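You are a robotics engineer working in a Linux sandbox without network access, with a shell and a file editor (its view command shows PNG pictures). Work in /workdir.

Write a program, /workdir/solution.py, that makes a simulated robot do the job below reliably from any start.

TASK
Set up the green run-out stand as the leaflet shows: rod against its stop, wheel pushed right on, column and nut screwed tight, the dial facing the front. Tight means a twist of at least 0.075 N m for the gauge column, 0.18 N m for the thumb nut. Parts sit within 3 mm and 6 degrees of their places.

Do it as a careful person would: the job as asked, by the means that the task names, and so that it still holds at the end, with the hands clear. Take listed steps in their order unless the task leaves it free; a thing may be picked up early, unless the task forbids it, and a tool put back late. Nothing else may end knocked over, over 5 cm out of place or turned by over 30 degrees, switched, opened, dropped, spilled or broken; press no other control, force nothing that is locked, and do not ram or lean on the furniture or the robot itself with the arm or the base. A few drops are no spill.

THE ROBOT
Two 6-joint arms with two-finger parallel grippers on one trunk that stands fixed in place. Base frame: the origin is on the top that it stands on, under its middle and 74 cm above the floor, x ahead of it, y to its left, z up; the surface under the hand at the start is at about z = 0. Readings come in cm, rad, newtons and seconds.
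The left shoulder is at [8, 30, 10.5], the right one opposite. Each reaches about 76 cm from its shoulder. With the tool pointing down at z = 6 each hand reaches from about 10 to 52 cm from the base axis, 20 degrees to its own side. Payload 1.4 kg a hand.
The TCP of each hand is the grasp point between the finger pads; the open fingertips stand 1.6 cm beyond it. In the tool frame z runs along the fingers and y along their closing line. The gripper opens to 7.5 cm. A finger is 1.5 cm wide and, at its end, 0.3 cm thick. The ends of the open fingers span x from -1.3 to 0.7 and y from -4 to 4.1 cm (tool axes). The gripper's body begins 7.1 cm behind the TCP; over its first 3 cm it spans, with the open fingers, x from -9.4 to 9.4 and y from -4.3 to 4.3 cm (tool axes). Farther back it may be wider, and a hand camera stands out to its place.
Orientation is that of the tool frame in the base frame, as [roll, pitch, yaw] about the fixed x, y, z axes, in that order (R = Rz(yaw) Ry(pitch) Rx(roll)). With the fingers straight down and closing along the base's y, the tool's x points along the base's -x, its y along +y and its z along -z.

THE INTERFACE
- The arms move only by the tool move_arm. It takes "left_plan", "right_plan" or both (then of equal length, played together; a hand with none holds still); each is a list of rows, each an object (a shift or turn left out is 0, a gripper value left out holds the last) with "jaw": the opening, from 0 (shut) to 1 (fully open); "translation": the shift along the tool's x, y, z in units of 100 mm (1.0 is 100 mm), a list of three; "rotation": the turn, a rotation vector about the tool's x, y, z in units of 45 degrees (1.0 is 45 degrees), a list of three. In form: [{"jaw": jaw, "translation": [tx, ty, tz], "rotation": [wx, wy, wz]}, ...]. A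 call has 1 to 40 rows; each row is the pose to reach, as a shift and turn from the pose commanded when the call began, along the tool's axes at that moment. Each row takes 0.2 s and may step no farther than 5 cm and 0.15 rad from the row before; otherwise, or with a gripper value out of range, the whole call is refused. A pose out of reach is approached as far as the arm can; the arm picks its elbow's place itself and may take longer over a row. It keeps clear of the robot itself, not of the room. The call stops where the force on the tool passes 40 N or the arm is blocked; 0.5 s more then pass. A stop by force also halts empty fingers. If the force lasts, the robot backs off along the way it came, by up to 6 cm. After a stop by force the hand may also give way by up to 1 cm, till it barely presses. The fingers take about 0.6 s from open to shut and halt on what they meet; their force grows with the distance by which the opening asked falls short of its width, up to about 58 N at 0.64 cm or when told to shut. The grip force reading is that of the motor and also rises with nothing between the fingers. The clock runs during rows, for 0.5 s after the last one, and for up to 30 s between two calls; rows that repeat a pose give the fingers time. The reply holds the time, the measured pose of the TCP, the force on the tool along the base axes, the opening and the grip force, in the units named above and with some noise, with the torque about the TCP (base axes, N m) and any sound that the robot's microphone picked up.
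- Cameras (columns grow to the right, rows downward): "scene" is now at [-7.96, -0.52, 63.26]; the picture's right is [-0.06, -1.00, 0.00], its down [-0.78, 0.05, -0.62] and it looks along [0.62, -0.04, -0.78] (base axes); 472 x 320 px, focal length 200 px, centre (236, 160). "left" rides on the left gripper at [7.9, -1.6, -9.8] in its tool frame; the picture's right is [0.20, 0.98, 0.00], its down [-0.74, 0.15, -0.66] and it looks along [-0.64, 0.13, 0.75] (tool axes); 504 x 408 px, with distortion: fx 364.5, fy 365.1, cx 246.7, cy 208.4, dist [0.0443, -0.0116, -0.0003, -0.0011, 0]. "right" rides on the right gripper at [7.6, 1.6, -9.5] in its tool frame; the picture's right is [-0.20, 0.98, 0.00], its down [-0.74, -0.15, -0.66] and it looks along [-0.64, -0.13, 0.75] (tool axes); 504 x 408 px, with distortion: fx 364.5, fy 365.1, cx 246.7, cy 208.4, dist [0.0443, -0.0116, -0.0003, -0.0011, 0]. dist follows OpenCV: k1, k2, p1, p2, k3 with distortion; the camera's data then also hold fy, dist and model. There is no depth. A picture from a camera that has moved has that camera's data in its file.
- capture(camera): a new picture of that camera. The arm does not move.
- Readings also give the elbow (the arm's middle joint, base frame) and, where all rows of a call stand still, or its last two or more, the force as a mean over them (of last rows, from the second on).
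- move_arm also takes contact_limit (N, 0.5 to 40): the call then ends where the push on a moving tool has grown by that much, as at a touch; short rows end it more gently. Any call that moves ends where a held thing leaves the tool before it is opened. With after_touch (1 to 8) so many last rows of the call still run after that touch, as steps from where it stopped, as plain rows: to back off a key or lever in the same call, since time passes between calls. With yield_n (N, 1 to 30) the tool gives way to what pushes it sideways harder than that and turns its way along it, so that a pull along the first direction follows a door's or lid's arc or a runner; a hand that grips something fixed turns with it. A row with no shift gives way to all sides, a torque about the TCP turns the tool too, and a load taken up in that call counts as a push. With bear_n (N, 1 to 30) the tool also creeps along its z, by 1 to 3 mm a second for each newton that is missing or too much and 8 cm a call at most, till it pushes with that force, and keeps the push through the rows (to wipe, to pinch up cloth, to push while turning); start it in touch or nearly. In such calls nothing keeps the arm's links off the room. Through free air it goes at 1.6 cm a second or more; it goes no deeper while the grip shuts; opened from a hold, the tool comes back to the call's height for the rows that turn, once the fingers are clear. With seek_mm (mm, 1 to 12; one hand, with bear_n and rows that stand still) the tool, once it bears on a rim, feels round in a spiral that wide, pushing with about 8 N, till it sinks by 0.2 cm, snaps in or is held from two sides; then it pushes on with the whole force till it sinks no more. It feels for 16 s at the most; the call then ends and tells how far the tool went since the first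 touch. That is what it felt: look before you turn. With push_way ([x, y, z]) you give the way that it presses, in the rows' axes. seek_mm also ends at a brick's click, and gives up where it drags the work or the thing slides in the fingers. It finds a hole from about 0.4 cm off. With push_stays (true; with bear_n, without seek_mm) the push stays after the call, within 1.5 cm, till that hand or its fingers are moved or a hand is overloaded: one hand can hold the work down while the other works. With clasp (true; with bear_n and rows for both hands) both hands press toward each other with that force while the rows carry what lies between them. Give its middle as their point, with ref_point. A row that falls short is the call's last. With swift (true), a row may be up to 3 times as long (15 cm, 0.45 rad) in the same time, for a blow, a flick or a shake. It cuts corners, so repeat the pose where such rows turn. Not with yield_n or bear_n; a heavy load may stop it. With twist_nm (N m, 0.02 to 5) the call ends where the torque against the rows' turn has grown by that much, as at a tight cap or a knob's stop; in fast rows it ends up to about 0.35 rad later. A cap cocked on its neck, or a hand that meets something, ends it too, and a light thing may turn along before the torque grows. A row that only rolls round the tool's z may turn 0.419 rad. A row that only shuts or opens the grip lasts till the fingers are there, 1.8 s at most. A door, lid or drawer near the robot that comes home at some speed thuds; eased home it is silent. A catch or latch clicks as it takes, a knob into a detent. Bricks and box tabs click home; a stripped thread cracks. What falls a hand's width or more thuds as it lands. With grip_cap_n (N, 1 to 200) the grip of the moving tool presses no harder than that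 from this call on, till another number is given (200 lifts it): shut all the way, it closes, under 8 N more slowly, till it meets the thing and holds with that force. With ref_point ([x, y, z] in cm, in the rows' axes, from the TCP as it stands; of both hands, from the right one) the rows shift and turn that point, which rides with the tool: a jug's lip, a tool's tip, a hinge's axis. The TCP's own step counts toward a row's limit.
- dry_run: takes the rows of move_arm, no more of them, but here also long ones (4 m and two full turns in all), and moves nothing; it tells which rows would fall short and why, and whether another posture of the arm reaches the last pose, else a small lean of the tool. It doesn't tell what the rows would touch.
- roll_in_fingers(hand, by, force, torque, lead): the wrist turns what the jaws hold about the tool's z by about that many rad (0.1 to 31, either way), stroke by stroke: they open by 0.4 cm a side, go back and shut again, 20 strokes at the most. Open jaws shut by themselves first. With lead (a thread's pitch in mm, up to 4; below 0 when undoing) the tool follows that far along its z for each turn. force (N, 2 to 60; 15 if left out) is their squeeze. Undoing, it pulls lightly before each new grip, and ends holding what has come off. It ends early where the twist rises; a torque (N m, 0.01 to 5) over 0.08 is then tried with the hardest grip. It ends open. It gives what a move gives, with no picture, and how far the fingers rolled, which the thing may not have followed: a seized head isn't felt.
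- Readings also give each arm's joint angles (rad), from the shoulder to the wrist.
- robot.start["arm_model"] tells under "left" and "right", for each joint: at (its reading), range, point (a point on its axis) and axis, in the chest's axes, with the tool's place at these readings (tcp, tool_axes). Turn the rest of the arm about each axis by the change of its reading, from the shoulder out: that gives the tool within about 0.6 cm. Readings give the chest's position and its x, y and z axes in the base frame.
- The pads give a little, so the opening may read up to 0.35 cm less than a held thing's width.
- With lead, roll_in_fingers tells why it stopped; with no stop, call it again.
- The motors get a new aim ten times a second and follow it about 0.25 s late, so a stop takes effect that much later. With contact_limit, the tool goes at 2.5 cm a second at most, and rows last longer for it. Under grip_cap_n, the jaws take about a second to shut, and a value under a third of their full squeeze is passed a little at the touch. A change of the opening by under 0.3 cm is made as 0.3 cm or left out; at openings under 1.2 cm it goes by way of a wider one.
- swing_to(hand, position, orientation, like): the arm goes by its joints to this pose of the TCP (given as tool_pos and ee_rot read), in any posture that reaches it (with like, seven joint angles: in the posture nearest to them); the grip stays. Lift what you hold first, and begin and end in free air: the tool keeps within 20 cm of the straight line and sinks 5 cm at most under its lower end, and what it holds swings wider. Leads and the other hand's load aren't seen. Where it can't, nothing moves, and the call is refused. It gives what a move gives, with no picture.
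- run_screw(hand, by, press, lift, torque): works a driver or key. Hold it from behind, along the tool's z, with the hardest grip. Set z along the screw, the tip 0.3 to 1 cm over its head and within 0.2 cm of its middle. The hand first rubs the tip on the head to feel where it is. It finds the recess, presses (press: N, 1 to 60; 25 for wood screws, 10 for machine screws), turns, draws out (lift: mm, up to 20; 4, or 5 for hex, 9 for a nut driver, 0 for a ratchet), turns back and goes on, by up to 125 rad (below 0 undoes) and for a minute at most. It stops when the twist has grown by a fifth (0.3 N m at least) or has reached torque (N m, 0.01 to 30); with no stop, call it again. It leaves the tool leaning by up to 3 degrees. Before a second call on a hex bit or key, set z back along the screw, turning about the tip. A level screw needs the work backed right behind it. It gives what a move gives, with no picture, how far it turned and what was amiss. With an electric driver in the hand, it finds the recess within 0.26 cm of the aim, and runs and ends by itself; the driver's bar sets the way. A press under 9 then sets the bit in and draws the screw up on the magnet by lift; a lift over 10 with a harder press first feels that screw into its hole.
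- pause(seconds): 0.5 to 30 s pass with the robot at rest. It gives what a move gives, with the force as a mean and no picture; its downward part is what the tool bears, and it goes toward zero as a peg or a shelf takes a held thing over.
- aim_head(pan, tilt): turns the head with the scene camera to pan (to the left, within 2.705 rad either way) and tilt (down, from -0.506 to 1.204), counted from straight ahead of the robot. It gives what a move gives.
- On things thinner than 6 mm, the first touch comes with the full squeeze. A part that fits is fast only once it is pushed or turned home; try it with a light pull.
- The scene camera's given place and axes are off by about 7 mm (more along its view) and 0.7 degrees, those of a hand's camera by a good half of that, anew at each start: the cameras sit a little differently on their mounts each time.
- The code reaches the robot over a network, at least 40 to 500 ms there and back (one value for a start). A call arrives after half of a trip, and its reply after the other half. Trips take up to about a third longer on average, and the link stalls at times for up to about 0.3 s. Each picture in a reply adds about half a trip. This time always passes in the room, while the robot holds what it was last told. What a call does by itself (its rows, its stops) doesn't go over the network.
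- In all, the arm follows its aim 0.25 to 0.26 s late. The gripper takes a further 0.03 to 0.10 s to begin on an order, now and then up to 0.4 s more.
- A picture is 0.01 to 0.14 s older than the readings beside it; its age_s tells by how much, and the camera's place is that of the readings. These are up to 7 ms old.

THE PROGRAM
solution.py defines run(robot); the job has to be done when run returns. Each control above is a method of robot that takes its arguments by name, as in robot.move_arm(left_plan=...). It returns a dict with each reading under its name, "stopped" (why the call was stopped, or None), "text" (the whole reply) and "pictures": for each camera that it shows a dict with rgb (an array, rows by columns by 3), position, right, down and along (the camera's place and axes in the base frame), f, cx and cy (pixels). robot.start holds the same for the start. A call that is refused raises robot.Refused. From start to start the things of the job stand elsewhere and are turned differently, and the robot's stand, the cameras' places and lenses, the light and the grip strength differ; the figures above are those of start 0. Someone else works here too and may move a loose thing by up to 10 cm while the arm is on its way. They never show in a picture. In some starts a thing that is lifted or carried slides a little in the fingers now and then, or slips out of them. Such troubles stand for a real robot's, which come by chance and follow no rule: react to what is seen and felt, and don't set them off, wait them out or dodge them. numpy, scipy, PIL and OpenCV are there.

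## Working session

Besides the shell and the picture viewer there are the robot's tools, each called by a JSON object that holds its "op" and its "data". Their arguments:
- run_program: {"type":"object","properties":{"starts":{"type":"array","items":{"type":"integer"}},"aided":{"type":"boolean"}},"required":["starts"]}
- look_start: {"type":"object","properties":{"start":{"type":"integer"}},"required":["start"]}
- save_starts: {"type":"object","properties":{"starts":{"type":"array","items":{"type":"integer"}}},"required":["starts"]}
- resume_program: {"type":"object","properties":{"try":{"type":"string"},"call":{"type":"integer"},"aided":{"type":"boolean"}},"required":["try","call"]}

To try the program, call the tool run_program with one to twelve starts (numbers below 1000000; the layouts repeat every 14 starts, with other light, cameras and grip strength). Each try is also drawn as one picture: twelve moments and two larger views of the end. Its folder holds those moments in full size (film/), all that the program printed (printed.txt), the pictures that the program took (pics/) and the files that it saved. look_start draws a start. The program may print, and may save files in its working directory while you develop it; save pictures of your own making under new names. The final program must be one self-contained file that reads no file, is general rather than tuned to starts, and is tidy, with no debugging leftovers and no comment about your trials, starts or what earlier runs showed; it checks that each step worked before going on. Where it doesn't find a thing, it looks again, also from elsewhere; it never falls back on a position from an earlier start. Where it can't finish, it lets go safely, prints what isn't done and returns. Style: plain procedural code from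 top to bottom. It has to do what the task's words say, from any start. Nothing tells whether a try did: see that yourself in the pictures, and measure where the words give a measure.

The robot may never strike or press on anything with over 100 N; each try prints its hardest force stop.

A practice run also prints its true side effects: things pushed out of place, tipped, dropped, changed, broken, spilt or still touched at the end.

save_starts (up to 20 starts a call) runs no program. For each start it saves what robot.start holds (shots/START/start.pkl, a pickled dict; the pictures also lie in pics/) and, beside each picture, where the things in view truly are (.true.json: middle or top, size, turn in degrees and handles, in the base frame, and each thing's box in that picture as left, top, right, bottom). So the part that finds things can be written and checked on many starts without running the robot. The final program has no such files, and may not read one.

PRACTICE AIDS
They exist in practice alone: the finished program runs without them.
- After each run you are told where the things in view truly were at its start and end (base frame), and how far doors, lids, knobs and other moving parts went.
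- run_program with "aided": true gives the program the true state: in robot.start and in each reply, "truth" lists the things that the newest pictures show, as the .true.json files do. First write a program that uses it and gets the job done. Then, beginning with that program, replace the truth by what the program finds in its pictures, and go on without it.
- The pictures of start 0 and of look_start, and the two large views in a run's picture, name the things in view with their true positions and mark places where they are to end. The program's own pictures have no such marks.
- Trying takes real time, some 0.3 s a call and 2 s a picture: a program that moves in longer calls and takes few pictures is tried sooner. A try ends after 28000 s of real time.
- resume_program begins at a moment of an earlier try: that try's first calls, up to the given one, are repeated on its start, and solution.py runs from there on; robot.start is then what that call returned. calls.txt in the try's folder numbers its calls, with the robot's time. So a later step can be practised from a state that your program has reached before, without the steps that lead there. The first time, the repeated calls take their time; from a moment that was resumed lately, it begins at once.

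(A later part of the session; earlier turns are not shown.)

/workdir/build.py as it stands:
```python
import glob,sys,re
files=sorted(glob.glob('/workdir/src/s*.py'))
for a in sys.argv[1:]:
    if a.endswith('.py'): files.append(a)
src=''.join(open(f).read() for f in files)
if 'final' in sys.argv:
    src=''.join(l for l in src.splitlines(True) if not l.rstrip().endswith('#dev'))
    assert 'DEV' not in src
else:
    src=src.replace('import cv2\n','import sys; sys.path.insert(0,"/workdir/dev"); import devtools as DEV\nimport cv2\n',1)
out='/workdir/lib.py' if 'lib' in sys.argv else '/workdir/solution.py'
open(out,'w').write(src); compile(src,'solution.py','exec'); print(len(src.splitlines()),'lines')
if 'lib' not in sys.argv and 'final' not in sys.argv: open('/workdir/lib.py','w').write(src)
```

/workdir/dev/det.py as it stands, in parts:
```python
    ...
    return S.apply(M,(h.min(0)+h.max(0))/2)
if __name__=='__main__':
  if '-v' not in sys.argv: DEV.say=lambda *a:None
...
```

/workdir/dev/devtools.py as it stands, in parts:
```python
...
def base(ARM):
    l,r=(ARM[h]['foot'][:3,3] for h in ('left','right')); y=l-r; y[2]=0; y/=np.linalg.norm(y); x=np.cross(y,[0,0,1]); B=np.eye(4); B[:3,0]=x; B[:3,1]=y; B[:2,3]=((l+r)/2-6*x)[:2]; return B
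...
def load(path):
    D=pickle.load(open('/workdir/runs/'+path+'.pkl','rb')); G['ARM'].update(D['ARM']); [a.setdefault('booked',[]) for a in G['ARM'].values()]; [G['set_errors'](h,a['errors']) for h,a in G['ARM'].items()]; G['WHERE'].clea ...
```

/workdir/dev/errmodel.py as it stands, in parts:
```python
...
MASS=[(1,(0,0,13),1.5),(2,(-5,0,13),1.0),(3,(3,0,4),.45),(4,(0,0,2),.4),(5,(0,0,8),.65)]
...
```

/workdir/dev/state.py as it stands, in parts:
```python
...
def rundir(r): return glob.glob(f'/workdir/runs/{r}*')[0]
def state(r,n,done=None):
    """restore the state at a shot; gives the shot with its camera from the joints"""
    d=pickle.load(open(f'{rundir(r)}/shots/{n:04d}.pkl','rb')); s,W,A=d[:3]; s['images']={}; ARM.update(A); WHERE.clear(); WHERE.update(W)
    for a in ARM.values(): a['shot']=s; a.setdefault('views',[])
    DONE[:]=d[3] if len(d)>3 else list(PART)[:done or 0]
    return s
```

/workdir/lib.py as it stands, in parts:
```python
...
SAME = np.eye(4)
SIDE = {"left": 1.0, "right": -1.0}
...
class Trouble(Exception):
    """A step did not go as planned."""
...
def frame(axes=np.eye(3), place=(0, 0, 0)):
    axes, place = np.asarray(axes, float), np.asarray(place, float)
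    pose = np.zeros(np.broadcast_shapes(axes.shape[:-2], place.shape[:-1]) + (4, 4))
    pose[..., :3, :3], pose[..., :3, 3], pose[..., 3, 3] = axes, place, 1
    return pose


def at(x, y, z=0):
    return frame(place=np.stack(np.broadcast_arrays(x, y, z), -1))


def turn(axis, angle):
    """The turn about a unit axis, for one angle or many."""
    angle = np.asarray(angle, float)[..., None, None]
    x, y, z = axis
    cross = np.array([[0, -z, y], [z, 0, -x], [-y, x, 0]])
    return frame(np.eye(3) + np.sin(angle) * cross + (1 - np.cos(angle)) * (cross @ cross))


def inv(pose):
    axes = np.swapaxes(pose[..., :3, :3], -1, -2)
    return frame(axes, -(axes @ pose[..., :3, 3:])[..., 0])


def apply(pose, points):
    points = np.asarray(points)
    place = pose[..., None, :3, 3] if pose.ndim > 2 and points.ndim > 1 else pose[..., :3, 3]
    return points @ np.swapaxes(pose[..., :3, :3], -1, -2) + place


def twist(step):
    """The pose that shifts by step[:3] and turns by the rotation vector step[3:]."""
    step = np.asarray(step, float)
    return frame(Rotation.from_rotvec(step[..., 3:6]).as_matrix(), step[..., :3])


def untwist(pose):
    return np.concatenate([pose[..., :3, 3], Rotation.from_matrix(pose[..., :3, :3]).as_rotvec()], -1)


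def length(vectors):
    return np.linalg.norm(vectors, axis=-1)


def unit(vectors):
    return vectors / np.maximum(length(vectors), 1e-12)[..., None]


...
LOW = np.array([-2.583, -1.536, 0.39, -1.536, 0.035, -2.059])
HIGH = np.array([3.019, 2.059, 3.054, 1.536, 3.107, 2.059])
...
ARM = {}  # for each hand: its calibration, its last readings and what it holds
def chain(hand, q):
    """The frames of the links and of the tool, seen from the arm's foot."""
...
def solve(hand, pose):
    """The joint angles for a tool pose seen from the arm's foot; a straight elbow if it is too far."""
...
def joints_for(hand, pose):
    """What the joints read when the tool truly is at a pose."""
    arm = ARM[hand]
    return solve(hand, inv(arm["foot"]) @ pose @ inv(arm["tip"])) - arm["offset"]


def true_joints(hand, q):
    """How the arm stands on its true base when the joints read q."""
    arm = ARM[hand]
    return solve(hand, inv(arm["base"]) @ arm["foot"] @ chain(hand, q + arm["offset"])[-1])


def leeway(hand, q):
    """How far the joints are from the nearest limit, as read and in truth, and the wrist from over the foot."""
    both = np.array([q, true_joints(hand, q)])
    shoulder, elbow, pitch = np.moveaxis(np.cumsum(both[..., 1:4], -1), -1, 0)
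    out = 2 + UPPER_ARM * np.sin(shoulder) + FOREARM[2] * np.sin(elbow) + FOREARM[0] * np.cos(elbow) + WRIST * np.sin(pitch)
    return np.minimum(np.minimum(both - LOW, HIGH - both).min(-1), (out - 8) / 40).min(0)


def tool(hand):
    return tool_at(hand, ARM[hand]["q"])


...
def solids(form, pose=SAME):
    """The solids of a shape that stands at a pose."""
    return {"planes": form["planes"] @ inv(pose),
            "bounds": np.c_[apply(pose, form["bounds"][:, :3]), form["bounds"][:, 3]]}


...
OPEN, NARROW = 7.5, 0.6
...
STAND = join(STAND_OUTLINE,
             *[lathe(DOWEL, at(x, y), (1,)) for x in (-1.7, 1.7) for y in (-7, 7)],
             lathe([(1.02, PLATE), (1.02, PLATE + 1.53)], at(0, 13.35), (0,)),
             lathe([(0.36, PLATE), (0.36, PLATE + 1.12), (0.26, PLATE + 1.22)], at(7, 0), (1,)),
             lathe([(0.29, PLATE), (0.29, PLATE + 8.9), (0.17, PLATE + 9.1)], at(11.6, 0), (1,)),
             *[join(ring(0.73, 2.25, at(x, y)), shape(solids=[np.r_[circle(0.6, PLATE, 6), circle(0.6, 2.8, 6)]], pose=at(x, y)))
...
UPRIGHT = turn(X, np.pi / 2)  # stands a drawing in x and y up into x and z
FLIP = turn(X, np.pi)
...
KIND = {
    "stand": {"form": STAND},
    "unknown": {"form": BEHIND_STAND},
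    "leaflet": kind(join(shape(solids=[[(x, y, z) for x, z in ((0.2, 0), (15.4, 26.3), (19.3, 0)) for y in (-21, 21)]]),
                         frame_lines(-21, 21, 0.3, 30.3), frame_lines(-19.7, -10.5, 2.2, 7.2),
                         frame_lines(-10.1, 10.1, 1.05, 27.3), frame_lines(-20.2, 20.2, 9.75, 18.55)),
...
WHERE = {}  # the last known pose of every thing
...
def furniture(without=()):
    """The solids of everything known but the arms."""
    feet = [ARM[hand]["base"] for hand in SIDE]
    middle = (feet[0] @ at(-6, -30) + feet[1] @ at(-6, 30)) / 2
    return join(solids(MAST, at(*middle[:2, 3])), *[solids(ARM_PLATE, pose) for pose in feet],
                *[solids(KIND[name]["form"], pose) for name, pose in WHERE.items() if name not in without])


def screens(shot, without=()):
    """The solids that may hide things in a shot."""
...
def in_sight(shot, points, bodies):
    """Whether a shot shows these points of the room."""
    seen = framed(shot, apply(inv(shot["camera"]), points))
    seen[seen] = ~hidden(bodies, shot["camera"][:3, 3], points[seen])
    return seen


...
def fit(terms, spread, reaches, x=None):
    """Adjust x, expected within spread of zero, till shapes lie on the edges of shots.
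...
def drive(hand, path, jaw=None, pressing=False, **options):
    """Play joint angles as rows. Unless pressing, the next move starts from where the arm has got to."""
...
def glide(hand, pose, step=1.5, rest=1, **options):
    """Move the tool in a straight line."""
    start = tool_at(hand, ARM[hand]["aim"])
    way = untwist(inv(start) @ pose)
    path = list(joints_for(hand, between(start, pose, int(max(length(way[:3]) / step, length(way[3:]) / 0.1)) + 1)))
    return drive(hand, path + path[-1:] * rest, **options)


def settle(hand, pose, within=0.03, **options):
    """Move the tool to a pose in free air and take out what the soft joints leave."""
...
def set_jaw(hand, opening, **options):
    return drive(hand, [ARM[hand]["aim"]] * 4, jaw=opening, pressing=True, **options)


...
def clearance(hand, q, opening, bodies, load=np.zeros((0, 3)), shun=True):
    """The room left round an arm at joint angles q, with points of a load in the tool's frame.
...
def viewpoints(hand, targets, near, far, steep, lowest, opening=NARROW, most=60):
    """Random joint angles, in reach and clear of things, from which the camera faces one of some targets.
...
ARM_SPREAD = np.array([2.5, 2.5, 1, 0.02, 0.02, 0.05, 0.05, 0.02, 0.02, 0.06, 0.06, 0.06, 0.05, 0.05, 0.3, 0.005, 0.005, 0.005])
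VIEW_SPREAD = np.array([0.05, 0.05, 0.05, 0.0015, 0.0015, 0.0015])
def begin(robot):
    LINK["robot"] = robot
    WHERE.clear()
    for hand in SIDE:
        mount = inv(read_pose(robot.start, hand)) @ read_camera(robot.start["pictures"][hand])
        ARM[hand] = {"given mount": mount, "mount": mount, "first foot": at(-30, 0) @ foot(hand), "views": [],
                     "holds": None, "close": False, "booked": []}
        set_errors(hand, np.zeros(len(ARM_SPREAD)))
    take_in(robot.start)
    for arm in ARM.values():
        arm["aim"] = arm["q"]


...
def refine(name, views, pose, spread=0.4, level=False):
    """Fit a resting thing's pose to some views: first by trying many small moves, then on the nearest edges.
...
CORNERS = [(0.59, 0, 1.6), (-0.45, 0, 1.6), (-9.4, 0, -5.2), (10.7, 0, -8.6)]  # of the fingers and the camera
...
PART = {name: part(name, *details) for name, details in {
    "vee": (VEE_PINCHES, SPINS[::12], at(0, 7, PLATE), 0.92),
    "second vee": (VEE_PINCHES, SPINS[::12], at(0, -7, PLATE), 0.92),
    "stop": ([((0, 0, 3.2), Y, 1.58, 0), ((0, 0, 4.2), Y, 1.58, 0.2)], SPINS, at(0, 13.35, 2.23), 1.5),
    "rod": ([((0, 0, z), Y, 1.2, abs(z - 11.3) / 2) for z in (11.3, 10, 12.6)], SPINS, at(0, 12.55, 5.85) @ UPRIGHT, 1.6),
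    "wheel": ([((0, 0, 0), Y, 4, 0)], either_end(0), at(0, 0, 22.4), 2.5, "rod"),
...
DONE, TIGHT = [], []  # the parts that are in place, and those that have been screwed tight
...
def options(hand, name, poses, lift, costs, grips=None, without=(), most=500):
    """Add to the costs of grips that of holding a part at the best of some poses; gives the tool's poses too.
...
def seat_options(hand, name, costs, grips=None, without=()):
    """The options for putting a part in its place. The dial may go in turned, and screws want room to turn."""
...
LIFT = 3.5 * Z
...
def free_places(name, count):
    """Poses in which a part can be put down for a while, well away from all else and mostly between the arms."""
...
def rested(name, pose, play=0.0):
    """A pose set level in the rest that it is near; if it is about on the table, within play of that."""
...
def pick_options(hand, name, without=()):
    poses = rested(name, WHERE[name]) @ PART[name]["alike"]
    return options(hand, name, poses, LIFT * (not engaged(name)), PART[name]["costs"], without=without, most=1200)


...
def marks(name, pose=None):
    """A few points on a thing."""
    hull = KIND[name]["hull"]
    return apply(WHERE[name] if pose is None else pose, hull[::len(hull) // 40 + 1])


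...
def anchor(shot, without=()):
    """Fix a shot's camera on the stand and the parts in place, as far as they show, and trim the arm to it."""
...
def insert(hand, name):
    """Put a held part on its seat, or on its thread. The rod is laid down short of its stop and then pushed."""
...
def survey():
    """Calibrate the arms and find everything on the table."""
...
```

View /workdir/tmp/a.png

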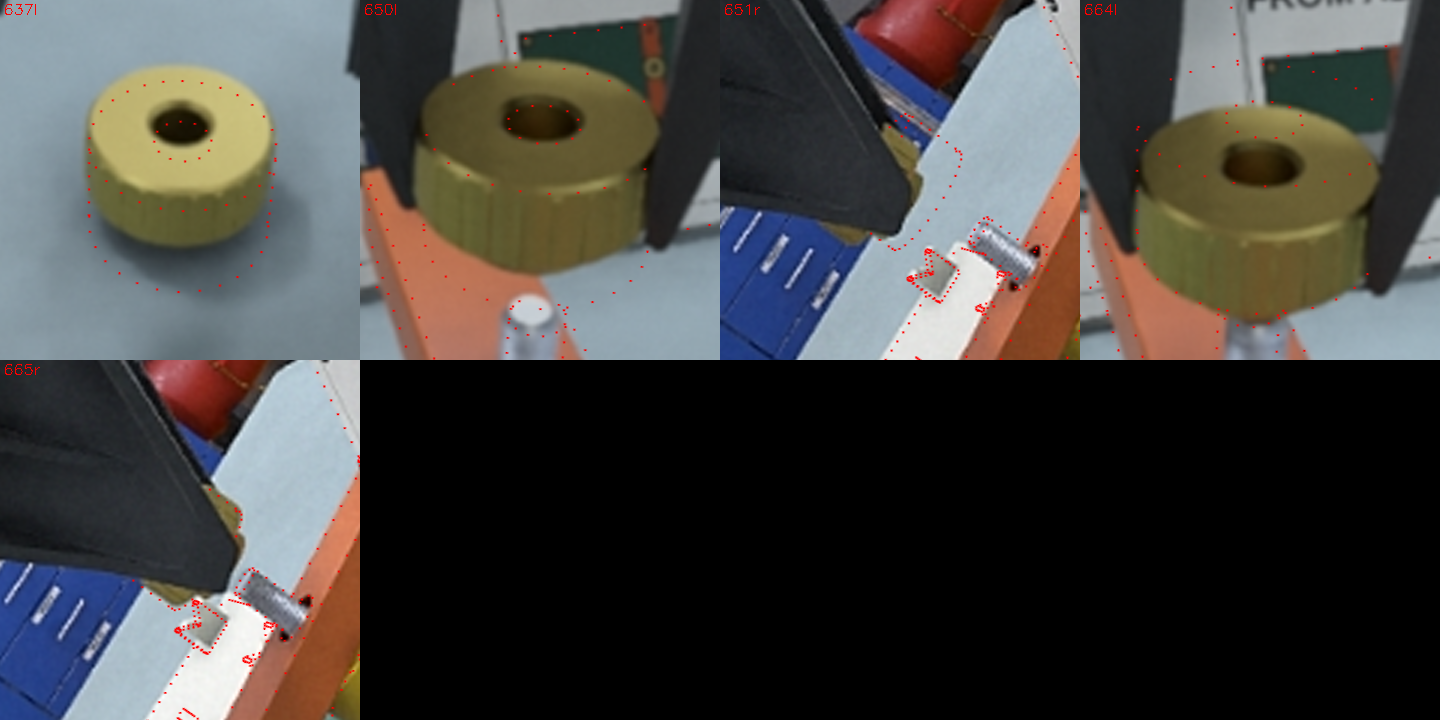

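```bash
cd /workdir; cat dev/state.py; echo ----; cat dev/err5.py; echo ----; sed -n 1,60p dev/errmodel2.py
```

```text
import sys,pickle,glob,numpy as np
sys.path.insert(0,'/workdir'); sys.path.insert(0,'/workdir/dev'); import lib as S, devtools as DEV
from lib import *
DEV.G.update(vars(S))
def rundir(r): return glob.glob(f'/workdir/runs/{r}*')[0]
def state(r,n,done=None):
    """restore the state at a shot; gives the shot with its camera from the joints"""
    d=pickle.load(open(f'{rundir(r)}/shots/{n:04d}.pkl','rb')); s,W,A=d[:3]; s['images']={}; ARM.update(A); WHERE.clear(); WHERE.update(W)
    for a in ARM.values(): a['shot']=s; a.setdefault('views',[])
    DONE[:]=d[3] if len(d)>3 else list(PART)[:done or 0]
    return s
----
from err4 import *
dq=A([.05]*6); tool=A([.1]*3+[.004]*3); toolt=A([1.]*3+[.004]*3); base=A([1.]*3+[.02]*3); bt=A([1.]*3+[1e-5]*3)
for name,b,show in (('sag',dict(dq=dq,tool=toolt,base=bt,sag=A([1e-6,.01,.01,.02,.03,.03])),('sag','base','tool')),('sag dir fr',dict(dq=dq,tool=toolt,base=bt,sag=A([1e-6,.01,.01,.02,.03,.03]),dir=A([.003]*6),fr=A([.003]*6)),('dir','fr')),('sag gain',dict(dq=dq,tool=toolt,base=bt,sag=A([1e-6,.01,.01,.02,.03,.03]),gain=A([.01]*6)),('gain',)),('link',dict(dq=dq,tool=toolt,base=bt,sag=A([1e-6,.01,.01,.02,.03,.03]),link=A(([.3]*3+[.005]*3)*4)),())):
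    print(name)
    for run in RUNS: linfit(run,b,show)
----
exec(open('errmodel.py').read().split("for run in")[0])
import sys
D=[]
for run,B in (('004_start0',at(29.99,-3.54)),('004_start6',at(30,-3.51))):
  for h in SIDE:
    W=[v for v in V if v['run']==run and v['cam']==h]
    mt=inv(pose(W[0]['read'],h))@campose(W[0]['pic']); mt[:3,:3]=Rot.from_matrix(mt[:3,:3]).as_matrix()
    for v in W: v['R']=campose(v['pic'])@inv(mt); v['q']=ik(h,v['R']); v['t']=gtorque(h,v['q'])
    W[0]['dir']=np.zeros(6)
    for a,b in zip(W,W[1:]): b['dir']=np.sign(b['q']-a['q'])
    W=[v for v in W if v['f']['good']/v['f']['total']>.6]; D.append((run,B,h,mt,W))
e=1e-6
for name,bt,br,tt,sag,dr in (('base t',2,e,.25,e,e),('tool t',e,e,2,e,e),('base t, r',2,.02,.25,e,e),('base t+sag',2,e,.25,.01,e),('base t+sag+dir',2,e,.25,.01,.003)):
    print(name)
    for run,B,h,mt,W in D:
        sg=np.r_[[.05]*6,[tt]*3,[.007]*3,[bt]*3,[br]*3,[sag]*6,[dr]*6]
        def res(y):
            return np.array([untwist(inv(v['M'])@inv(twist(y[12:18])@fk(h,v['q']+y[:6]+y[18:24]*v['t']+y[24:30]*v['dir'])@twist(y[6:12])@mt)@B) for v in W])
        f=least_squares(lambda x:np.r_[(res(x*sg)/[.04,.04,.04,.001,.001,.001]).ravel(),x],np.zeros(len(sg)),max_nfev=8); y=f.x*sg; r=res(y)
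        print('  rms',(np.sqrt((r**2).mean(0))*[10,10,10,57,57,57]).round(2),'dq',y[:6],'tool',y[6:9].round(2),'base',y[12:15].round(2),*[y[k:k+n] for k,n in ((15,3),(18,6),(24,6)) if abs(y[k:k+n]).max()>1e-4])
```

```bash
cd /workdir; grep -n "def gtorque" -A14 dev/*.py | head -30; cat > dev/fk1.py <<'E'
# collect camera fixes on the stand for all shots of some runs
from state import *
import os
out={}
for r in sys.argv[1:]:
    d=rundir(r); ns=sorted(int(os.path.basename(f)[:4]) for f in glob.glob(d+'/shots/*.pkl'))
    K=pickle.load(open(d+'/survey.pkl','rb')); L=[]
    for n in ns:
        if n<=K['calls']: continue
        s=state(r,n); h=s['hand']; c0=s['camera'].copy()
        anchor_say=DEV.say; DEV.say=lambda *a:None
        anchor(s); 
        x,info,good,counts=fit([(s,STAND,lambda x:inv(twist(x))@inv(s['camera']),screens(s,('stand',)))],[1.5]*3+[0.05]*3,(3,2,2))
        if good[0]>max(110,0.72*counts[0]):
            noise=np.linalg.inv(info+np.eye(6))+np.diag(VIEW_SPREAD**2)
            L.append((h,s['arms'][h][0],s['camera']@twist(x),np.linalg.inv(np.linalg.cholesky(noise)),n,ARM[h]['holds']))
    out[r]=dict(ARM={h:{k:v for k,v in a.items() if k!='shot'} for h,a in K['ARM'].items()},later=L); print(r,len(L),len(ns),flush=True)
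    pickle.dump(out[r],open(f'/workdir/tmp/fk_{r}.pkl','wb'))
E
export OMP_NUM_THREADS=1 OPENBLAS_NUM_THREADS=1; cd dev; (python fk1.py 032_start1 032_start2 032_start4 & python fk1.py 032_start3 032_start5; wait)
```

```text
dev/errmodel.py:7:def gtorque(h,q):
dev/errmodel.py-8-    F=chain(h,q); s=SIDE[h]; t=np.zeros(6)
dev/errmodel.py-9-    for k,c,m in MASS:
dev/errmodel.py-10-        p=apply(F[k],c)
dev/errmodel.py-11-        for j in range(k+1): t[j]+=(F[j][:3,:3]@AX[j]*(s if j in(0,4,5) else 1))@np.cross((p-F[j][:3,3])/100,(0,0,-9.81*m))
dev/errmodel.py-12-    return t
dev/errmodel.py-13-for run in ('004_start0','004_start6'):
dev/errmodel.py-14-    W=[v for v in V if v['run']==run]; mt={}
dev/errmodel.py-15-    for v in W:
dev/errmodel.py-16-        h=v['cam']
dev/errmodel.py-17-        if h not in mt: m=inv(pose(v['read'],h))@campose(v['pic']); m[:3,:3]=Rot.from_matrix(m[:3,:3]).as_matrix(); mt[h]=m
dev/errmodel.py-18-        v['q']=ik(h,campose(v['pic'])@inv(mt[h])); v['t']=gtorque(h,v['q'])
dev/errmodel.py-19-    for a,b in zip(W,W[1:]): b['dir']=np.sign(b['q']-a['q'])
dev/errmodel.py-20-    W[0]['dir']=0*W[0]['q']; W=[v for v in W if v['f']['good']/v['f']['total']>.6]
dev/errmodel.py-21-    B0=campose(W[0]['pic'])@W[0]['M']; B0=T(rz(np.arctan2(B0[1,0],B0[0,0])),(B0[0,3],B0[1,3],0))
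032_start3 42 143
032_start5 43 97
032_start1 78 199
032_start2 5 73
032_start4 38 91
```

```bash
cd /workdir; sed -n 1,6p dev/errmodel.py; cat > dev/fk2.py <<'E'
from state import *
AX=np.array([Z,Y,Y,Y,X,Z]); MASS=[(1,(0,0,13),1.3),(2,(-6,0,12),1.0),(3,(-2,0,5),0.4),(5,(1,0,5),0.9)]
def grav(h,q,base):
    F=[base@l for l in chain(h,q)]; t=np.zeros(q.shape); s=SIDE[h]; sg=[-s,1,1,1,-s,-s]
    for k,c,m in MASS:
        p=apply(F[k],np.array(c,float))
        for j in range(k+1): t[:,j]+=sg[j]*((F[j][:,:3,:3]@AX[j])*np.cross((p-F[j][:,:3,3])/100,(0,0,-9.81*m))).sum(1)
    return t
def model(h,a,q,e):
    qq=q+e[6:12]+e[18:24]*grav(h,q,SAME)+e[24:30]*(q-np.array([0,.45,1.35,1.35,1.57,0]))+e[30:36]*np.sin(q)+e[36:42]*np.cos(q)
    L=chain(h,qq); T=a['first foot']@twist(e[:6])@L[0]
    for i in range(1,7):
        T=T@(twist(e[42+6*(i-1):48+6*(i-1)]) if i<6 else SAME)@inv(L[i-1])@L[i]
    return T@twist(e[12:18])@a['mount']
def fitm(h,a,V,sp):
    q,c,sc=(np.array([v[i] for v in V]) for i in range(3)); on=np.nonzero(sp)[0]; e=np.zeros(len(sp)); e[:18]=a['errors']
    mis=lambda e:(sc@untwist(inv(c)@model(h,a,q,e))[...,None])[...,0]
    for it in range(4):
        m=mis(e); w=np.repeat(1/(1+(length(m)/6)**2*(it>1)),6); R=np.array([(mis(e+1e-5*np.eye(len(e))[i])-m).ravel()/1e-5 for i in on])
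        e[on]-=np.linalg.solve(R*w@R.T+np.diag(sp[on]**-2.),R@(w*m.ravel())+e[on]/sp[on]**2)
    return e
def spread(sag=0,gain=0,harm=0,link=(0,0),base=None):
    return np.r_[ARM_SPREAD if base is None else base,np.array([0,.002,.003,.006,.01,.01])*sag,[gain]*6,[harm]*12,([link[0]]*3+[link[1]]*3)*5]
D={r:pickle.load(open(f,'rb')) for f in sorted(glob.glob('/workdir/tmp/fk_*.pkl')) for r in [f[16:-4]]}
def tcp_err(h,a,V,e):
    q,c=(np.array([v[i] for v in V]) for i in range(2)); p=apply(inv(a['mount']),np.array([0,0,3.]))
    return apply(model(h,a,q,e),p)-apply(c,p)
if __name__=='__main__':
  for name,sp in dict(now=spread(),sag=spread(1),gain=spread(gain=.005),harm=spread(harm=.004),link=spread(link=(.05,.002)),saggain=spread(1,.005),sagharm=spread(1,0,.004),saglink=spread(1,link=(.05,.002))).items():
    E1=[];E2=[]
    for r,d in D.items():
        for h,a in d['ARM'].items():
            later=[v[1:] for v in d['later'] if v[0]==h and not v[5]]
            if len(later)<4: continue
            e=fitm(h,a,a['views'],sp); E1+=list(length(tcp_err(h,a,later,e)))
            e=fitm(h,a,list(a['views'])+later,sp); E2+=list(length(tcp_err(h,a,later,e)))
            if name in sys.argv: print('   ',r,h,len(later),e[18:24]*1e3,e[24:30]*1e3)
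    print(name,'predicted',np.percentile(E1,[50,80,95,100]),'fitted',np.percentile(E2,[50,80,95,100]),flush=True)
E
export OMP_NUM_THREADS=1 OPENBLAS_NUM_THREADS=1; cd dev; time python fk2.py sag gain
```

```text
from vis import *; import pickle
from scipy.optimize import least_squares
np.set_printoptions(precision=3,suppress=True,linewidth=170)
V,g=pickle.load(open('/workdir/tmp/stand.pkl','rb'))
MASS=[(1,(0,0,13),1.5),(2,(-5,0,13),1.0),(3,(3,0,4),.45),(4,(0,0,2),.4),(5,(0,0,8),.65)]
AX=np.array([(0,0,-1),(0,1,0),(0,1,0),(0,1,0),(-1,0,0),(0,0,-1.)])
now predicted [0.11  0.18  0.277 0.511] fitted [0.087 0.149 0.244 0.376]
    032_start1 left 53 [ 0.     0.822  0.869  7.861 14.265  0.393] [0. 0. 0. 0. 0. 0.]
    032_start1 right 21 [ 0.     0.951 -1.11   9.086 10.892 10.129] [0. 0. 0. 0. 0. 0.]
    032_start3 left 15 [ 0.     0.743  0.725  6.263 12.336  1.037] [0. 0. 0. 0. 0. 0.]
    032_start3 right 22 [ 0.     0.788  0.351  9.563 18.03  -3.899] [0. 0. 0. 0. 0. 0.]
    032_start4 left 5 [ 0.     0.766  1.068  5.619  4.521 10.428] [0. 0. 0. 0. 0. 0.]
    032_start4 right 29 [ 0.     0.742  1.508 12.208 22.249  3.806] [0. 0. 0. 0. 0. 0.]
    032_start5 left 34 [ 0.     0.98   0.724 10.399 15.736  6.914] [0. 0. 0. 0. 0. 0.]
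    032_start5 right 8 [ 0.     0.794  0.565  6.768 12.361  7.376] [0. 0. 0. 0. 0. 0.]
sag predicted [0.094 0.14  0.206 0.582] fitted [0.07  0.114 0.177 0.451]
    032_start1 left 53 [0. 0. 0. 0. 0. 0.] [-0.973 -0.161 -5.162 -8.821 -4.076 -0.117]
    032_start1 right 21 [0. 0. 0. 0. 0. 0.] [-1.426  2.606 -3.375 -5.972 -3.24  -0.391]
    032_start3 left 15 [0. 0. 0. 0. 0. 0.] [ 0.657  1.84  -2.364 -5.958 -3.039 -0.214]
    032_start3 right 22 [0. 0. 0. 0. 0. 0.] [-1.364 -0.297 -3.235 -8.102 -4.945 -0.288]
    032_start4 left 5 [0. 0. 0. 0. 0. 0.] [-0.451  2.036 -3.675 -6.428 -0.935 -0.829]
    032_start4 right 29 [0. 0. 0. 0. 0. 0.] [ -1.519  -1.719  -2.288 -12.411  -6.846  -1.013]
    032_start5 left 34 [0. 0. 0. 0. 0. 0.] [ -0.691   2.486  -2.895 -11.18   -4.292  -0.611]
    032_start5 right 8 [0. 0. 0. 0. 0. 0.] [-1.651  1.566 -3.314 -6.466 -3.794 -0.477]
gain predicted [0.094 0.152 0.225 0.517] fitted [0.076 0.129 0.188 0.45 ]
harm predicted [0.097 0.151 0.223 0.538] fitted [0.077 0.128 0.185 0.446]
link predicted [0.1   0.157 0.25  0.518] fitted [0.078 0.133 0.207 0.359]
saggain predicted [0.098 0.136 0.209 0.549] fitted [0.071 0.113 0.164 0.458]
sagharm predicted [0.097 0.136 0.217 0.587] fitted [0.071 0.114 0.164 0.464]
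saglink predicted [0.088 0.136 0.207 0.58 ] fitted [0.071 0.11  0.164 0.45 ]
real	0m15.998s
user	0m15.811s
sys	0m0.180s
```

```bash
cd /workdir; cat > dev/fk3.py <<'E'
from state import *
import os
DEV.say=lambda *a:None
STANDAT={'1':(30,6.5),'2':(25,11.5),'3':(30,-3.5),'4':(30,-23.5),'5':(30,11.5)}
MID={'sleeve':(0,0,2.5),'nut':(0,0,.8),'wheel':(0,0,0),'vee':(0,0,2.3),'second vee':(0,0,2.3),'arm':(-1.05,0,.7)}
for r in sys.argv[1:]:
    d=rundir(r); ns=sorted(int(os.path.basename(f)[:4]) for f in glob.glob(d+'/shots/*.pkl')); K=pickle.load(open(d+'/survey.pkl','rb')); L=[]
    for n in ns:
        if n<=K['calls']: continue
        s=state(r,n); h=s['hand']
        if ARM[h]['holds']: continue
        for k,m in MID.items():
            if k in DONE or any(a['holds']==k for a in ARM.values()) or k not in WHERE: continue
            p=apply(WHERE[k],np.array(m,float))
            if length(p-s['camera'][:3,3])>27 or p[2]>4.6: continue
            B=screens(s,(k,))
            if in_sight(s,marks(k),B).mean()<.9: continue
            T=[np.array(t['centre'])-(*STANDAT[r[-1]],0) for t in s['truth'] or [] if DEV.SHORT.get(t['name'])==k.split()[-1]]
            T=[t for t in T if length(t-p)<1.2]
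            if not T: continue
            P=refine(k,[(s,B)],rested(k,WHERE[k],0.1),0.4,level=True); seen=inv(s['camera'])
            x,info,good,counts=fit([(s,KIND[k]['form'],lambda x:seen@at(*x)@P,B)],[.5]*3,(4,3,2,2))
            if good[0]>.7*counts[0]: L.append((h,s['arms'][h][0],apply(seen@at(*x)@P,np.array(m,float)),T[0],n,k))
    print(r,len(L),L[0]); pickle.dump(L,open(f'/workdir/tmp/fp_{r}.pkl','wb'))
E
cat > dev/fk4.py <<'E'
from fk2 import *
def fixed(k):
    return np.array([0,.0008,.0008,.009,.014,.005])*k
import fk2
m0=fk2.model
for name,k,sp in (('now',0,spread()),('sag free',0,spread(1)),('fixed',1,spread()),('fixed 1.3',1.3,spread()),('fixed+free',1,spread(.3))):
    def model(h,a,q,e): e=e.copy(); e[18:24]+=fixed(k); return m0(h,a,q,e)
    fk2.model=model; E=[]; E1=[]
    for r,d in D.items():
        L=pickle.load(open(f'/workdir/tmp/fp_{r}.pkl','rb'))
        for h,a in d['ARM'].items():
            e=fitm(h,a,a['views'],sp); later=[v[1:] for v in d['later'] if v[0]==h and not v[5]]
            if later: E1+=list(length(tcp_err(h,a,later,e)))
            for hh,q,p,t,n,kk in L:
                if hh==h:
                    C=model(h,a,q[None],e)[0]; err=apply(C,p)-t; ray=C[:3,:3]@unit(p); E.append([length(t[:2]-a['base'][:2,3]),length(t[:2]),*err,length(err-ray*(err@ray)),err@ray])
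    E=np.array(E); print(name,'stand',np.percentile(E1,[50,80,95]))
    for lo,hi in ((0,25),(25,40),(40,70)):
        m=(E[:,0]>=lo)&(E[:,0]<hi); print('   ',lo,hi,m.sum(),'mean',E[m,2:5].mean(0),'rms',np.sqrt((E[m,2:5]**2).mean(0)),'across',np.percentile(E[m,5],[50,90]),'along',E[m,6].mean().round(2),E[m,6].std().round(2))
E
export OMP_NUM_THREADS=1 OPENBLAS_NUM_THREADS=1; cd dev; (python fk3.py 032_start1 032_start2 032_start4 & python fk3.py 032_start3 032_start5; wait); python fk4.py
```

```text
032_start3 30 ('left', array([ 0.866, -0.172,  2.033,  1.281,  1.314,  0.249]), array([-0.318, -5.921, 20.525]), array([-16.5,  15.4,   2.3]), 96, 'vee')
032_start5 12 ('left', array([ 0.367, -0.285,  2.165,  1.386,  1.286,  0.608]), array([ 0.115, -6.098, 20.406]), array([-15.3,   5.3,   2.3]), 94, 'vee')
032_start1 30 ('left', array([ 1.042, -0.109,  1.948,  1.242,  1.567,  0.164]), array([-0.194, -5.587, 20.535]), array([-13. ,   1.8,   2.3]), 93, 'vee')
032_start2 24 ('left', array([-1.097, -0.104,  1.961,  1.386,  1.624,  1.333]), array([-0.145, -5.467, 20.417]), array([-9.2, 37.8,  2.3]), 98, 'vee')
032_start4 25 ('left', array([ 0.983,  0.019,  1.841,  1.363,  1.435, -0.209]), array([ 0.168, -6.084, 19.832]), array([-13.3,  35.7,   2.3]), 89, 'vee')
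now stand [0.11  0.181 0.28 ]
    0 25 61 mean [-0.04   0.032 -0.053] rms [0.128 0.119 0.106] across [0.106 0.316] along 0.07 0.11
    25 40 30 mean [ 0.021 -0.019 -0.046] rms [0.098 0.153 0.122] across [0.113 0.188] along 0.09 0.15
    40 70 30 mean [0.151 0.066 0.357] rms [0.315 0.186 0.408] across [0.443 0.644] along -0.04 0.19
sag free stand [0.094 0.142 0.211]
    0 25 61 mean [-0.001 -0.002 -0.061] rms [0.11  0.088 0.101] across [0.076 0.181] along 0.08 0.1
    25 40 30 mean [ 0.02  -0.004 -0.091] rms [0.082 0.127 0.134] across [0.066 0.135] along 0.12 0.14
    40 70 30 mean [0.123 0.017 0.082] rms [0.276 0.133 0.157] across [0.209 0.434] along 0.09 0.13
fixed stand [0.093 0.138 0.213]
    0 25 61 mean [ 0.011 -0.012 -0.073] rms [0.108 0.082 0.107] across [0.072 0.167] along 0.09 0.1
    25 40 30 mean [ 0.019 -0.009 -0.114] rms [0.074 0.128 0.161] across [0.074 0.124] along 0.14 0.15
    40 70 30 mean [0.093 0.004 0.006] rms [0.257 0.121 0.111] across [0.163 0.353] along 0.13 0.12
fixed 1.3 stand [0.09  0.136 0.213]
    0 25 61 mean [ 0.027 -0.025 -0.078] rms [0.108 0.082 0.11 ] across [0.082 0.131] along 0.1 0.1
    25 40 30 mean [ 0.018 -0.007 -0.134] rms [0.07  0.124 0.182] across [0.078 0.115] along 0.15 0.16
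    40 70 30 mean [ 0.075 -0.017 -0.099] rms [0.243 0.108 0.142] across [0.149 0.289] along 0.18 0.12
fixed+free stand [0.092 0.136 0.211]
    0 25 61 mean [ 0.01  -0.012 -0.071] rms [0.107 0.083 0.107] across [0.082 0.169] along 0.09 0.1
    25 40 30 mean [ 0.02  -0.001 -0.11 ] rms [0.076 0.124 0.154] across [0.06  0.132] along 0.13 0.14
    40 70 30 mean [0.106 0.003 0.007] rms [0.261 0.123 0.111] across [0.169 0.361] along 0.13 0.12
```

```bash
cd /workdir; cat > tmp/t.py <<'E'
import sys; sys.path.insert(0,'/workdir/dev')
from state import *
s=state('032_start2',151); n='second vee'
print(untwist(WHERE[n]), ARM['left']['base'][:3,3], list(WHERE))
for h in SIDE:
    t,tools=pick_options(h,n); k=np.isfinite(t); print(h,k.sum(),np.sort(t)[:5], tools[k][:,2,2].round(2)[:20])
    if k.any():
        print(np.sort(seat_options(h,n,t.copy())[0])[:3]); 
        for place in free_places(n,24): print(place[:3,3], options(h,n,place@PART[n]['alike'],2*Z,t,None,(),40)[0].min())
import fk2
q=np.random.uniform(LOW,HIGH,(5,6))
for h in SIDE:
    s_,e,p=np.cumsum(q[:,1:4],1).T; lean=np.pi/2-q[:,4]
    t4=(0.85+0.44*np.cos(lean))*np.sin(p); t3=t4+4.3*np.sin(e)-1.35*np.cos(e)
    print(np.c_[fk2.grav(h,q,SAME)[:,1:5], t3+7.6*np.sin(s_),t3,t4,0.44*np.cos(p)*np.cos(q[:,4])])
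E
python tmp/t.py
```

```text
[38.017 33.575  0.517 -0.003 -0.02   0.919] [-18.989  18.943   0.   ] ['stand', 'leaflet', 'cradle', 'board', 'vee', 'second vee', 'stop', 'wheel', 'rod', 'sleeve', 'nut', 'dial', 'arm', 'column']
left 0 [inf inf inf inf inf] []
right 0 [inf inf inf inf inf] []
[[ 4.01   5.072  0.59   0.279  4.022  5.083  0.603 -0.252]
 [-7.961 -0.363  0.74   0.257 -7.845 -0.261  0.838 -0.211]
 [-0.942  2.963  0.646 -0.312 -0.858  3.039  0.72   0.285]
 [ 3.235 -3.923 -0.884  0.125  3.269 -3.876 -0.836 -0.126]
 [ 3.505  4.267  0.202 -0.325  3.446  4.206  0.145  0.254]]
[[ 4.01   5.072  0.59   0.279  4.022  5.083  0.603 -0.252]
 [-7.961 -0.363  0.74   0.257 -7.845 -0.261  0.838 -0.211]
 [-0.942  2.963  0.646 -0.312 -0.858  3.039  0.72   0.285]
 [ 3.235 -3.923 -0.884  0.125  3.269 -3.876 -0.836 -0.126]
 [ 3.505  4.267  0.202 -0.325  3.446  4.206  0.145  0.254]]
```

```bash
cd /workdir; cat > tmp/t.py <<'E'
import sys; sys.path.insert(0,'/workdir/dev')
from state import *
s=state('032_start2',151); n='second vee'; h='left'
poses=rested(n,WHERE[n])@PART[n]['alike']; T=(poses[:,None]@inv(PART[n]['grips'])[None]).reshape(-1,4,4)
print(len(T), np.unique((np.degrees(np.arccos(-T[:,2,2]))).round()))
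low=apply(T,CORNERS)[...,2].min(1); T=T[(low>0.05)&(T[:,2,2]<.3)]; print(len(T), np.unique((np.degrees(np.arccos(-T[:,2,2]))).round()))
q=joints_for(h,T); L=leeway(h,q); o=np.argsort(-L)[:8]; print(np.c_[q,true_joints(h,q),L,T[:,2,2]][o])
q2=joints_for(h,at(0,0,3.5)@T); print(leeway(h,q2)[o]); print(leeway(h,joints_for(h,T@at(0,0,-4.5)))[o])
print(clearance(h,q[o],4,furniture((n,)),shun=False))
for k in WHERE: print(k,clearance(h,q[o][:3],4,solids(KIND[k]['form'],WHERE[k]),shun=False))
E
python tmp/t.py
```

```text
1248 [  0.  10.  20.  30.  40.  50.  60.  70.  80.  90. 100. 110. 120. 130. 140. 150. 160. 170. 180.]
388 [ 0. 10. 20. 30. 40. 50.]
[[-0.128  0.921  1.041  0.573  2.134  0.581 -0.128  0.828  1.195  0.43   2.148  0.586  0.651 -0.643]
 [-0.128  0.921  1.041  0.573  2.134  0.581 -0.128  0.828  1.195  0.43   2.148  0.586  0.651 -0.643]
 [-0.129  0.925  1.039  0.57   2.134  0.58  -0.129  0.831  1.193  0.427  2.147  0.585  0.649 -0.643]
 [-0.129  0.925  1.039  0.57   2.134  0.58  -0.129  0.831  1.193  0.427  2.147  0.585  0.649 -0.643]
 [-0.131  0.93   1.036  0.567  2.133  0.578 -0.131  0.837  1.191  0.423  2.146  0.584  0.646 -0.643]
 [-0.131  0.93   1.036  0.567  2.133  0.578 -0.131  0.837  1.191  0.423  2.146  0.584  0.646 -0.643]
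 [-0.409  1.124  0.618  0.954  0.833 -0.855 -0.418  0.987  0.863  0.77   0.841 -0.859  0.228 -0.643]
 [-0.409  1.124  0.618  0.954  0.833 -0.855 -0.418  0.987  0.863  0.77   0.841 -0.859  0.228 -0.643]]
[ 0.539  0.539  0.538  0.538  0.536  0.536 -0.152 -0.152]
[0.76  0.76  0.76  0.76  0.759 0.759 0.294 0.294]
[-1.987 -1.987 -1.921 -1.921 -1.825 -1.825  0.794  0.794]
stand [0.529 0.529 0.394]
leaflet [-1.987 -1.987 -1.921]
cradle [0.529 0.529 0.394]
board [0.529 0.529 0.394]
vee [0.529 0.529 0.394]
second vee [0.529 0.529 0.394]
stop [0.529 0.529 0.394]
wheel [0.529 0.529 0.394]
rod [0.529 0.529 0.394]
sleeve [0.529 0.529 0.394]
nut [0.529 0.529 0.394]
dial [0.529 0.529 0.394]
arm [0.529 0.529 0.394]
column [0.529 0.529 0.394]
```

```bash
cd /workdir; cp -r src tmp/src_032; cat > tmp/p.py <<'E'
import sys; sys.path.insert(0,'tmp'); from sub import sub
sub('s1','''def tool_at(hand, q):
    """Where the tool truly is when the joints read q."""
    arm = ARM[hand]
    return arm["foot"] @ chain(hand, q + arm["offset"])[-1] @ arm["tip"]
''','''def sag(q):
    """How far the joints give under the arm's weight without their readings showing it."""
    shoulder, elbow, pitch = np.moveaxis(np.cumsum(q[..., 1:4], -1), -1, 0)
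    wrist = (0.85 + 0.44 * np.sin(q[..., 4])) * np.sin(pitch)
    forearm = wrist + 4.3 * np.sin(elbow) - 1.35 * np.cos(elbow)
    torques = [0 * wrist, forearm + 7.6 * np.sin(shoulder), forearm, wrist, -0.5 * np.cos(pitch) * np.cos(q[..., 4]), 0 * wrist]
    return np.stack(torques, -1) * FLEX


def tool_at(hand, q):
    """Where the tool truly is when the joints read q."""
    arm = ARM[hand]
    return arm["foot"] @ chain(hand, q + arm["offset"] + sag(q))[-1] @ arm["tip"]
''')
sub('s1','''    return solve(hand, inv(arm["foot"]) @ pose @ inv(arm["tip"])) - arm["offset"]
''','''    q = solve(hand, inv(arm["foot"]) @ pose @ inv(arm["tip"])) - arm["offset"]
    return q - sag(q)
''')
sub('s1','''    return solve(hand, inv(arm["base"]) @ arm["foot"] @ chain(hand, q + arm["offset"])[-1])''','''    return solve(hand, inv(arm["base"]) @ tool_at(hand, q) @ inv(arm["tip"]))''')
sub('s1','''DOWN = frame''','''FLEX = np.array([0, 0.0009, 0.0009, 0.01, 0.015, 0])  # in rad per N m
DOWN = frame''')

sub('s5','''def clearance(hand, q, opening, bodies, load=np.zeros((0, 3)), shun=True):
    """The room left round an arm at joint angles q, with points of a load in the tool's frame.

    With shun, the other arm counts as it stands now and wherever it is booked to go.
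    """''','''def clearance(hand, q, opening, bodies, load=np.zeros((0, 3)), shun="booked"):
    """The room left round an arm at joint angles q, with points of a load in the tool's frame.

    Of the other arm it shuns just the "foot", the "arm" as it stands, or also where that is "booked" to go.
    """''')
sub('s5','''    for posture in [other["q"], *other["booked"]][:None if shun else 1]:''','''    for posture in [other["q"], *other["booked"]][:None if shun == "booked" else 1]:''')
sub('s5','''0, 2.5 if shun else -99)''','''0, -99 if shun == "foot" else 2.5)''')
sub('s5','''    ends = clearance(hand, [start, goal], opening, bodies, load)
''','''    ends = clearance(hand, [start, goal], opening, bodies, load, "arm")
    if ends[1] < -0.4:
        return None
''')
sub('s5','''clearance(hand, path, opening, bodies, load) >''','''clearance(hand, path, opening, bodies, load, "arm") >''')
sub('s5','''        raise Trouble(f"the {hand} arm was stopped on its way: {reply['stopped']}")
    return True
''','''        raise Trouble(f"the {hand} arm was stopped on its way: {reply['stopped']}")
    return abs(ARM[hand]["q"] - goal).max() < 0.12
''')
sub('s5','''by a free way; whether there was one."""''','''by a free way; whether it got there."""''')
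sub('s5','''    for _ in range(4):
        reply = glide(hand, pose, **options)
        miss = untwist(inv(pose) @ tool(hand))
        if reply["stopped"] or (length(miss[:3]) < within and length(miss[3:]) < within / 6):
            break
    return reply
''','''    for _ in range(4):
        stopped = glide(hand, pose, step)["stopped"]
        miss = untwist(inv(pose) @ tool(hand))
        miss = max(length(miss[:3]), 6 * length(miss[3:]))
        if stopped or miss < within:
            break
    if miss > within + 0.5:
        raise Trouble(f"the {hand} hand is held back")
''')
sub('s5','''def settle(hand, pose, within=0.03, **options):''','''def settle(hand, pose, within, step=1.5):''')
sub('s5','''def glide(hand, pose, step=1.5, rest=1, **options):''','''def glide(hand, pose, step):''')
sub('s5','''path + path[-1:] * rest, **options)''','''path + path[-1:])''')
sub('s5','''def set_jaw(hand, opening, **options):
    return drive(hand, [ARM[hand]["aim"]] * 4, jaw=opening, pressing=True, **options)''','''def set_jaw(hand, opening):
    drive(hand, [ARM[hand]["aim"]] * 4, jaw=opening, pressing=True)''')
sub('s5','''pressing=False, **options):''','''pressing=False):''')
sub('s5','''rows}, **options)''','''rows})''')
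sub('s8a','shun=False','shun="foot"')
sub('s8a','LIFT = 3.5 * Z','LIFT = 2.3 * Z')
sub('s8a','at(0, 12.55, 5.85)','at(0, 12.6, 5.85)')
sub('s8a','at(0, 0, 22.4), 2.5','at(0, 0, 22.37), 2.5')
sub('s8b','''        glide(hand, at(*LIFT) @ pose, 0.7)''','''        settle(hand, at(*LIFT) @ pose, 0.6, 0.7)''')
sub('s8b','settle(hand, pose, 0.1, step=0.7)','settle(hand, pose, 0.1, 0.7)')
sub('s8b','at(0, -0.3) @ seat','at(0, -0.55) @ seat')
sub('s3','''           [SAME, UPRIGHT, turn(Y, np.pi / 2), FLIP])''','''           [SAME, UPRIGHT, turn(Y, np.pi / 2), FLIP], twins=[at(0, 0, 4.6) @ FLIP])''')
E
python tmp/p.py; python build.py lib; cat > tmp/t.py <<'E'
import sys; sys.path.insert(0,'/workdir/dev')
from state import *
s=state('032_start4',224); h='right'; n='rod'
print(ARM['left']['booked'], ARM['right']['q'])
pts=marks(n); mid=pts.mean(0); print(mid)
for far in (25,38): print(len(viewpoints(h,mid,16,far,.25,7,OPEN)))
ARM['left']['booked']=[]
for far in (25,38): print(len(viewpoints(h,mid,16,far,.25,7,OPEN)))
q=np.random.uniform(LOW,HIGH,(2000,6)); q=q[leeway(h,q)>.1]; print(abs(joints_for(h,tool_at(h,q))-q).max(0))
E
python tmp/t.py; grep -n "^\[22[2-4] " runs/032_start4/log.txt | cut -c1-200
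```

```text
1949 lines
[array([ 1.345,  0.833,  0.971,  0.687,  2.133, -0.466]), array([ 1.346,  0.844,  1.075,  0.573,  2.134, -0.465]), array([ 1.398,  0.736,  1.139,  0.648,  2.163, -0.412])] [-0.394 -0.354  1.461  1.292  1.577  0.003]
[0.235 0.4   8.449]
0
0
0
0
[0. 0. 0. 0. 0. 0.]
414:[222 536s cpu125]  mv r 7 [ -1.02 -15.83  30.31] lag [-0.04 -0.03  0.12] [ 0.003 -0.001 -0.   ] F [ 1.  -0.6  1.9] T [-0.01 -0.04  0.02] w 7.5 0.2 
415:[223 541s cpu125]  mv l 24 [-0.32  1.65  9.02] lag [-0.23 -0.    0.47] [-0.023  0.011  0.002] F [ 0.1  3.9 -2.1] T [0.03 0.   0.  ] w 1.18 52.5 
416:[224 541s cpu127] anchor left [-0.242 -0.022  0.027 -0.002 -0.006  0.   ] [164  47  64   0] [190  49  73   0]
417:[224 541s cpu127] measure rod 0.671 [ 0.014  0.031  0.011 -0.002 -0.001 -0.003] [58] [78]
418:[224 541s cpu127] measure rod 0.683 [0.779 0.13  0.673 0.005 0.009 0.01 ] [46] [79]
419:[224 541s cpu127] held rod [ 0.839 12.992  8.173  1.524  0.617 -0.606]
```

```bash
cd /workdir; cat > tmp/t.py <<'E'
import sys; sys.path.insert(0,'/workdir/dev')
from state import *
s=state('032_start4',224); h='right'; n='rod'
pts=marks(n); mid=pts.mean(0)
c0=S.clearance
def cl(hand,q,*a,**k):
    r=c0(hand,q,*a,**k); print(len(q),np.sort(r)[-3:],np.sort(c0(hand,q,a[0],furniture(('rod',)),shun='foot'))[-3:],np.sort(c0(hand,q,a[0],a[1],shun='foot'))[-3:]); return r
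S.clearance=cl
print(len(viewpoints(h,mid,16,38,.25,7,OPEN)))
print({k:untwist(v) for k,v in WHERE.items()}, ARM['left']['base'][:3,3],ARM['right']['base'][:3,3])
E
python tmp/t.py
```

```text
150 [-2.057 -2.02  -1.811] [3. 3. 3.] [3. 3. 3.]
150 [-1.359 -1.264 -0.956] [3. 3. 3.] [3. 3. 3.]
150 [-1.664 -1.267 -0.496] [3. 3. 3.] [3. 3. 3.]
150 [-1.45  -1.286 -0.541] [3. 3. 3.] [3. 3. 3.]
150 [-2.044 -1.996 -1.684] [3. 3. 3.] [3. 3. 3.]
150 [-1.836 -1.735 -1.462] [3. 3. 3.] [3. 3. 3.]
134 [-1.878 -1.541 -1.031] [3. 3. 3.] [3. 3. 3.]
0
{'stand': array([0., 0., 0., 0., 0., 0.]), 'leaflet': array([16.631, -5.447,  0.311, -0.004, -0.004,  0.041]), 'cradle': array([14.08 , 36.162,  0.105,  0.002, -0.   , -0.182]), 'board': array([ 13.085, -35.292,   0.063,  -0.007,   0.002,  -0.331]), 'vee': array([ 0.053,  7.016,  2.164,  0.008, -0.008,  0.004]), 'second vee': array([-0.011, -7.038,  2.192, -0.002, -0.006,  0.   ]), 'stop': array([ 0.051, 13.354,  2.296,  0.004, -0.001, -0.049]), 'wheel': array([10.2  , 32.802,  4.148,  1.55 , -0.159, -0.148]), 'rod': array([ 0.258, 12.56 ,  8.739,  1.507,  0.613, -0.602]), 'sleeve': array([  5.534, -44.764,   0.152,  -0.016,   0.007,  -0.025]), 'nut': array([-10.501, -12.773,  -0.108,   0.001,   0.009,   0.025]), 'dial': array([ -7.893, -42.062,   1.028,   0.906,  -1.327,   0.979]), 'arm': array([-20.814, -22.663,   0.052,  -0.012,   0.007,   1.44 ]), 'column': array([ -2.303, -31.102,   0.049,  -0.008,  -0.006,  -3.048])} [-24.132  54.266   0.   ] [-24.026  -6.767   0.   ]
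```

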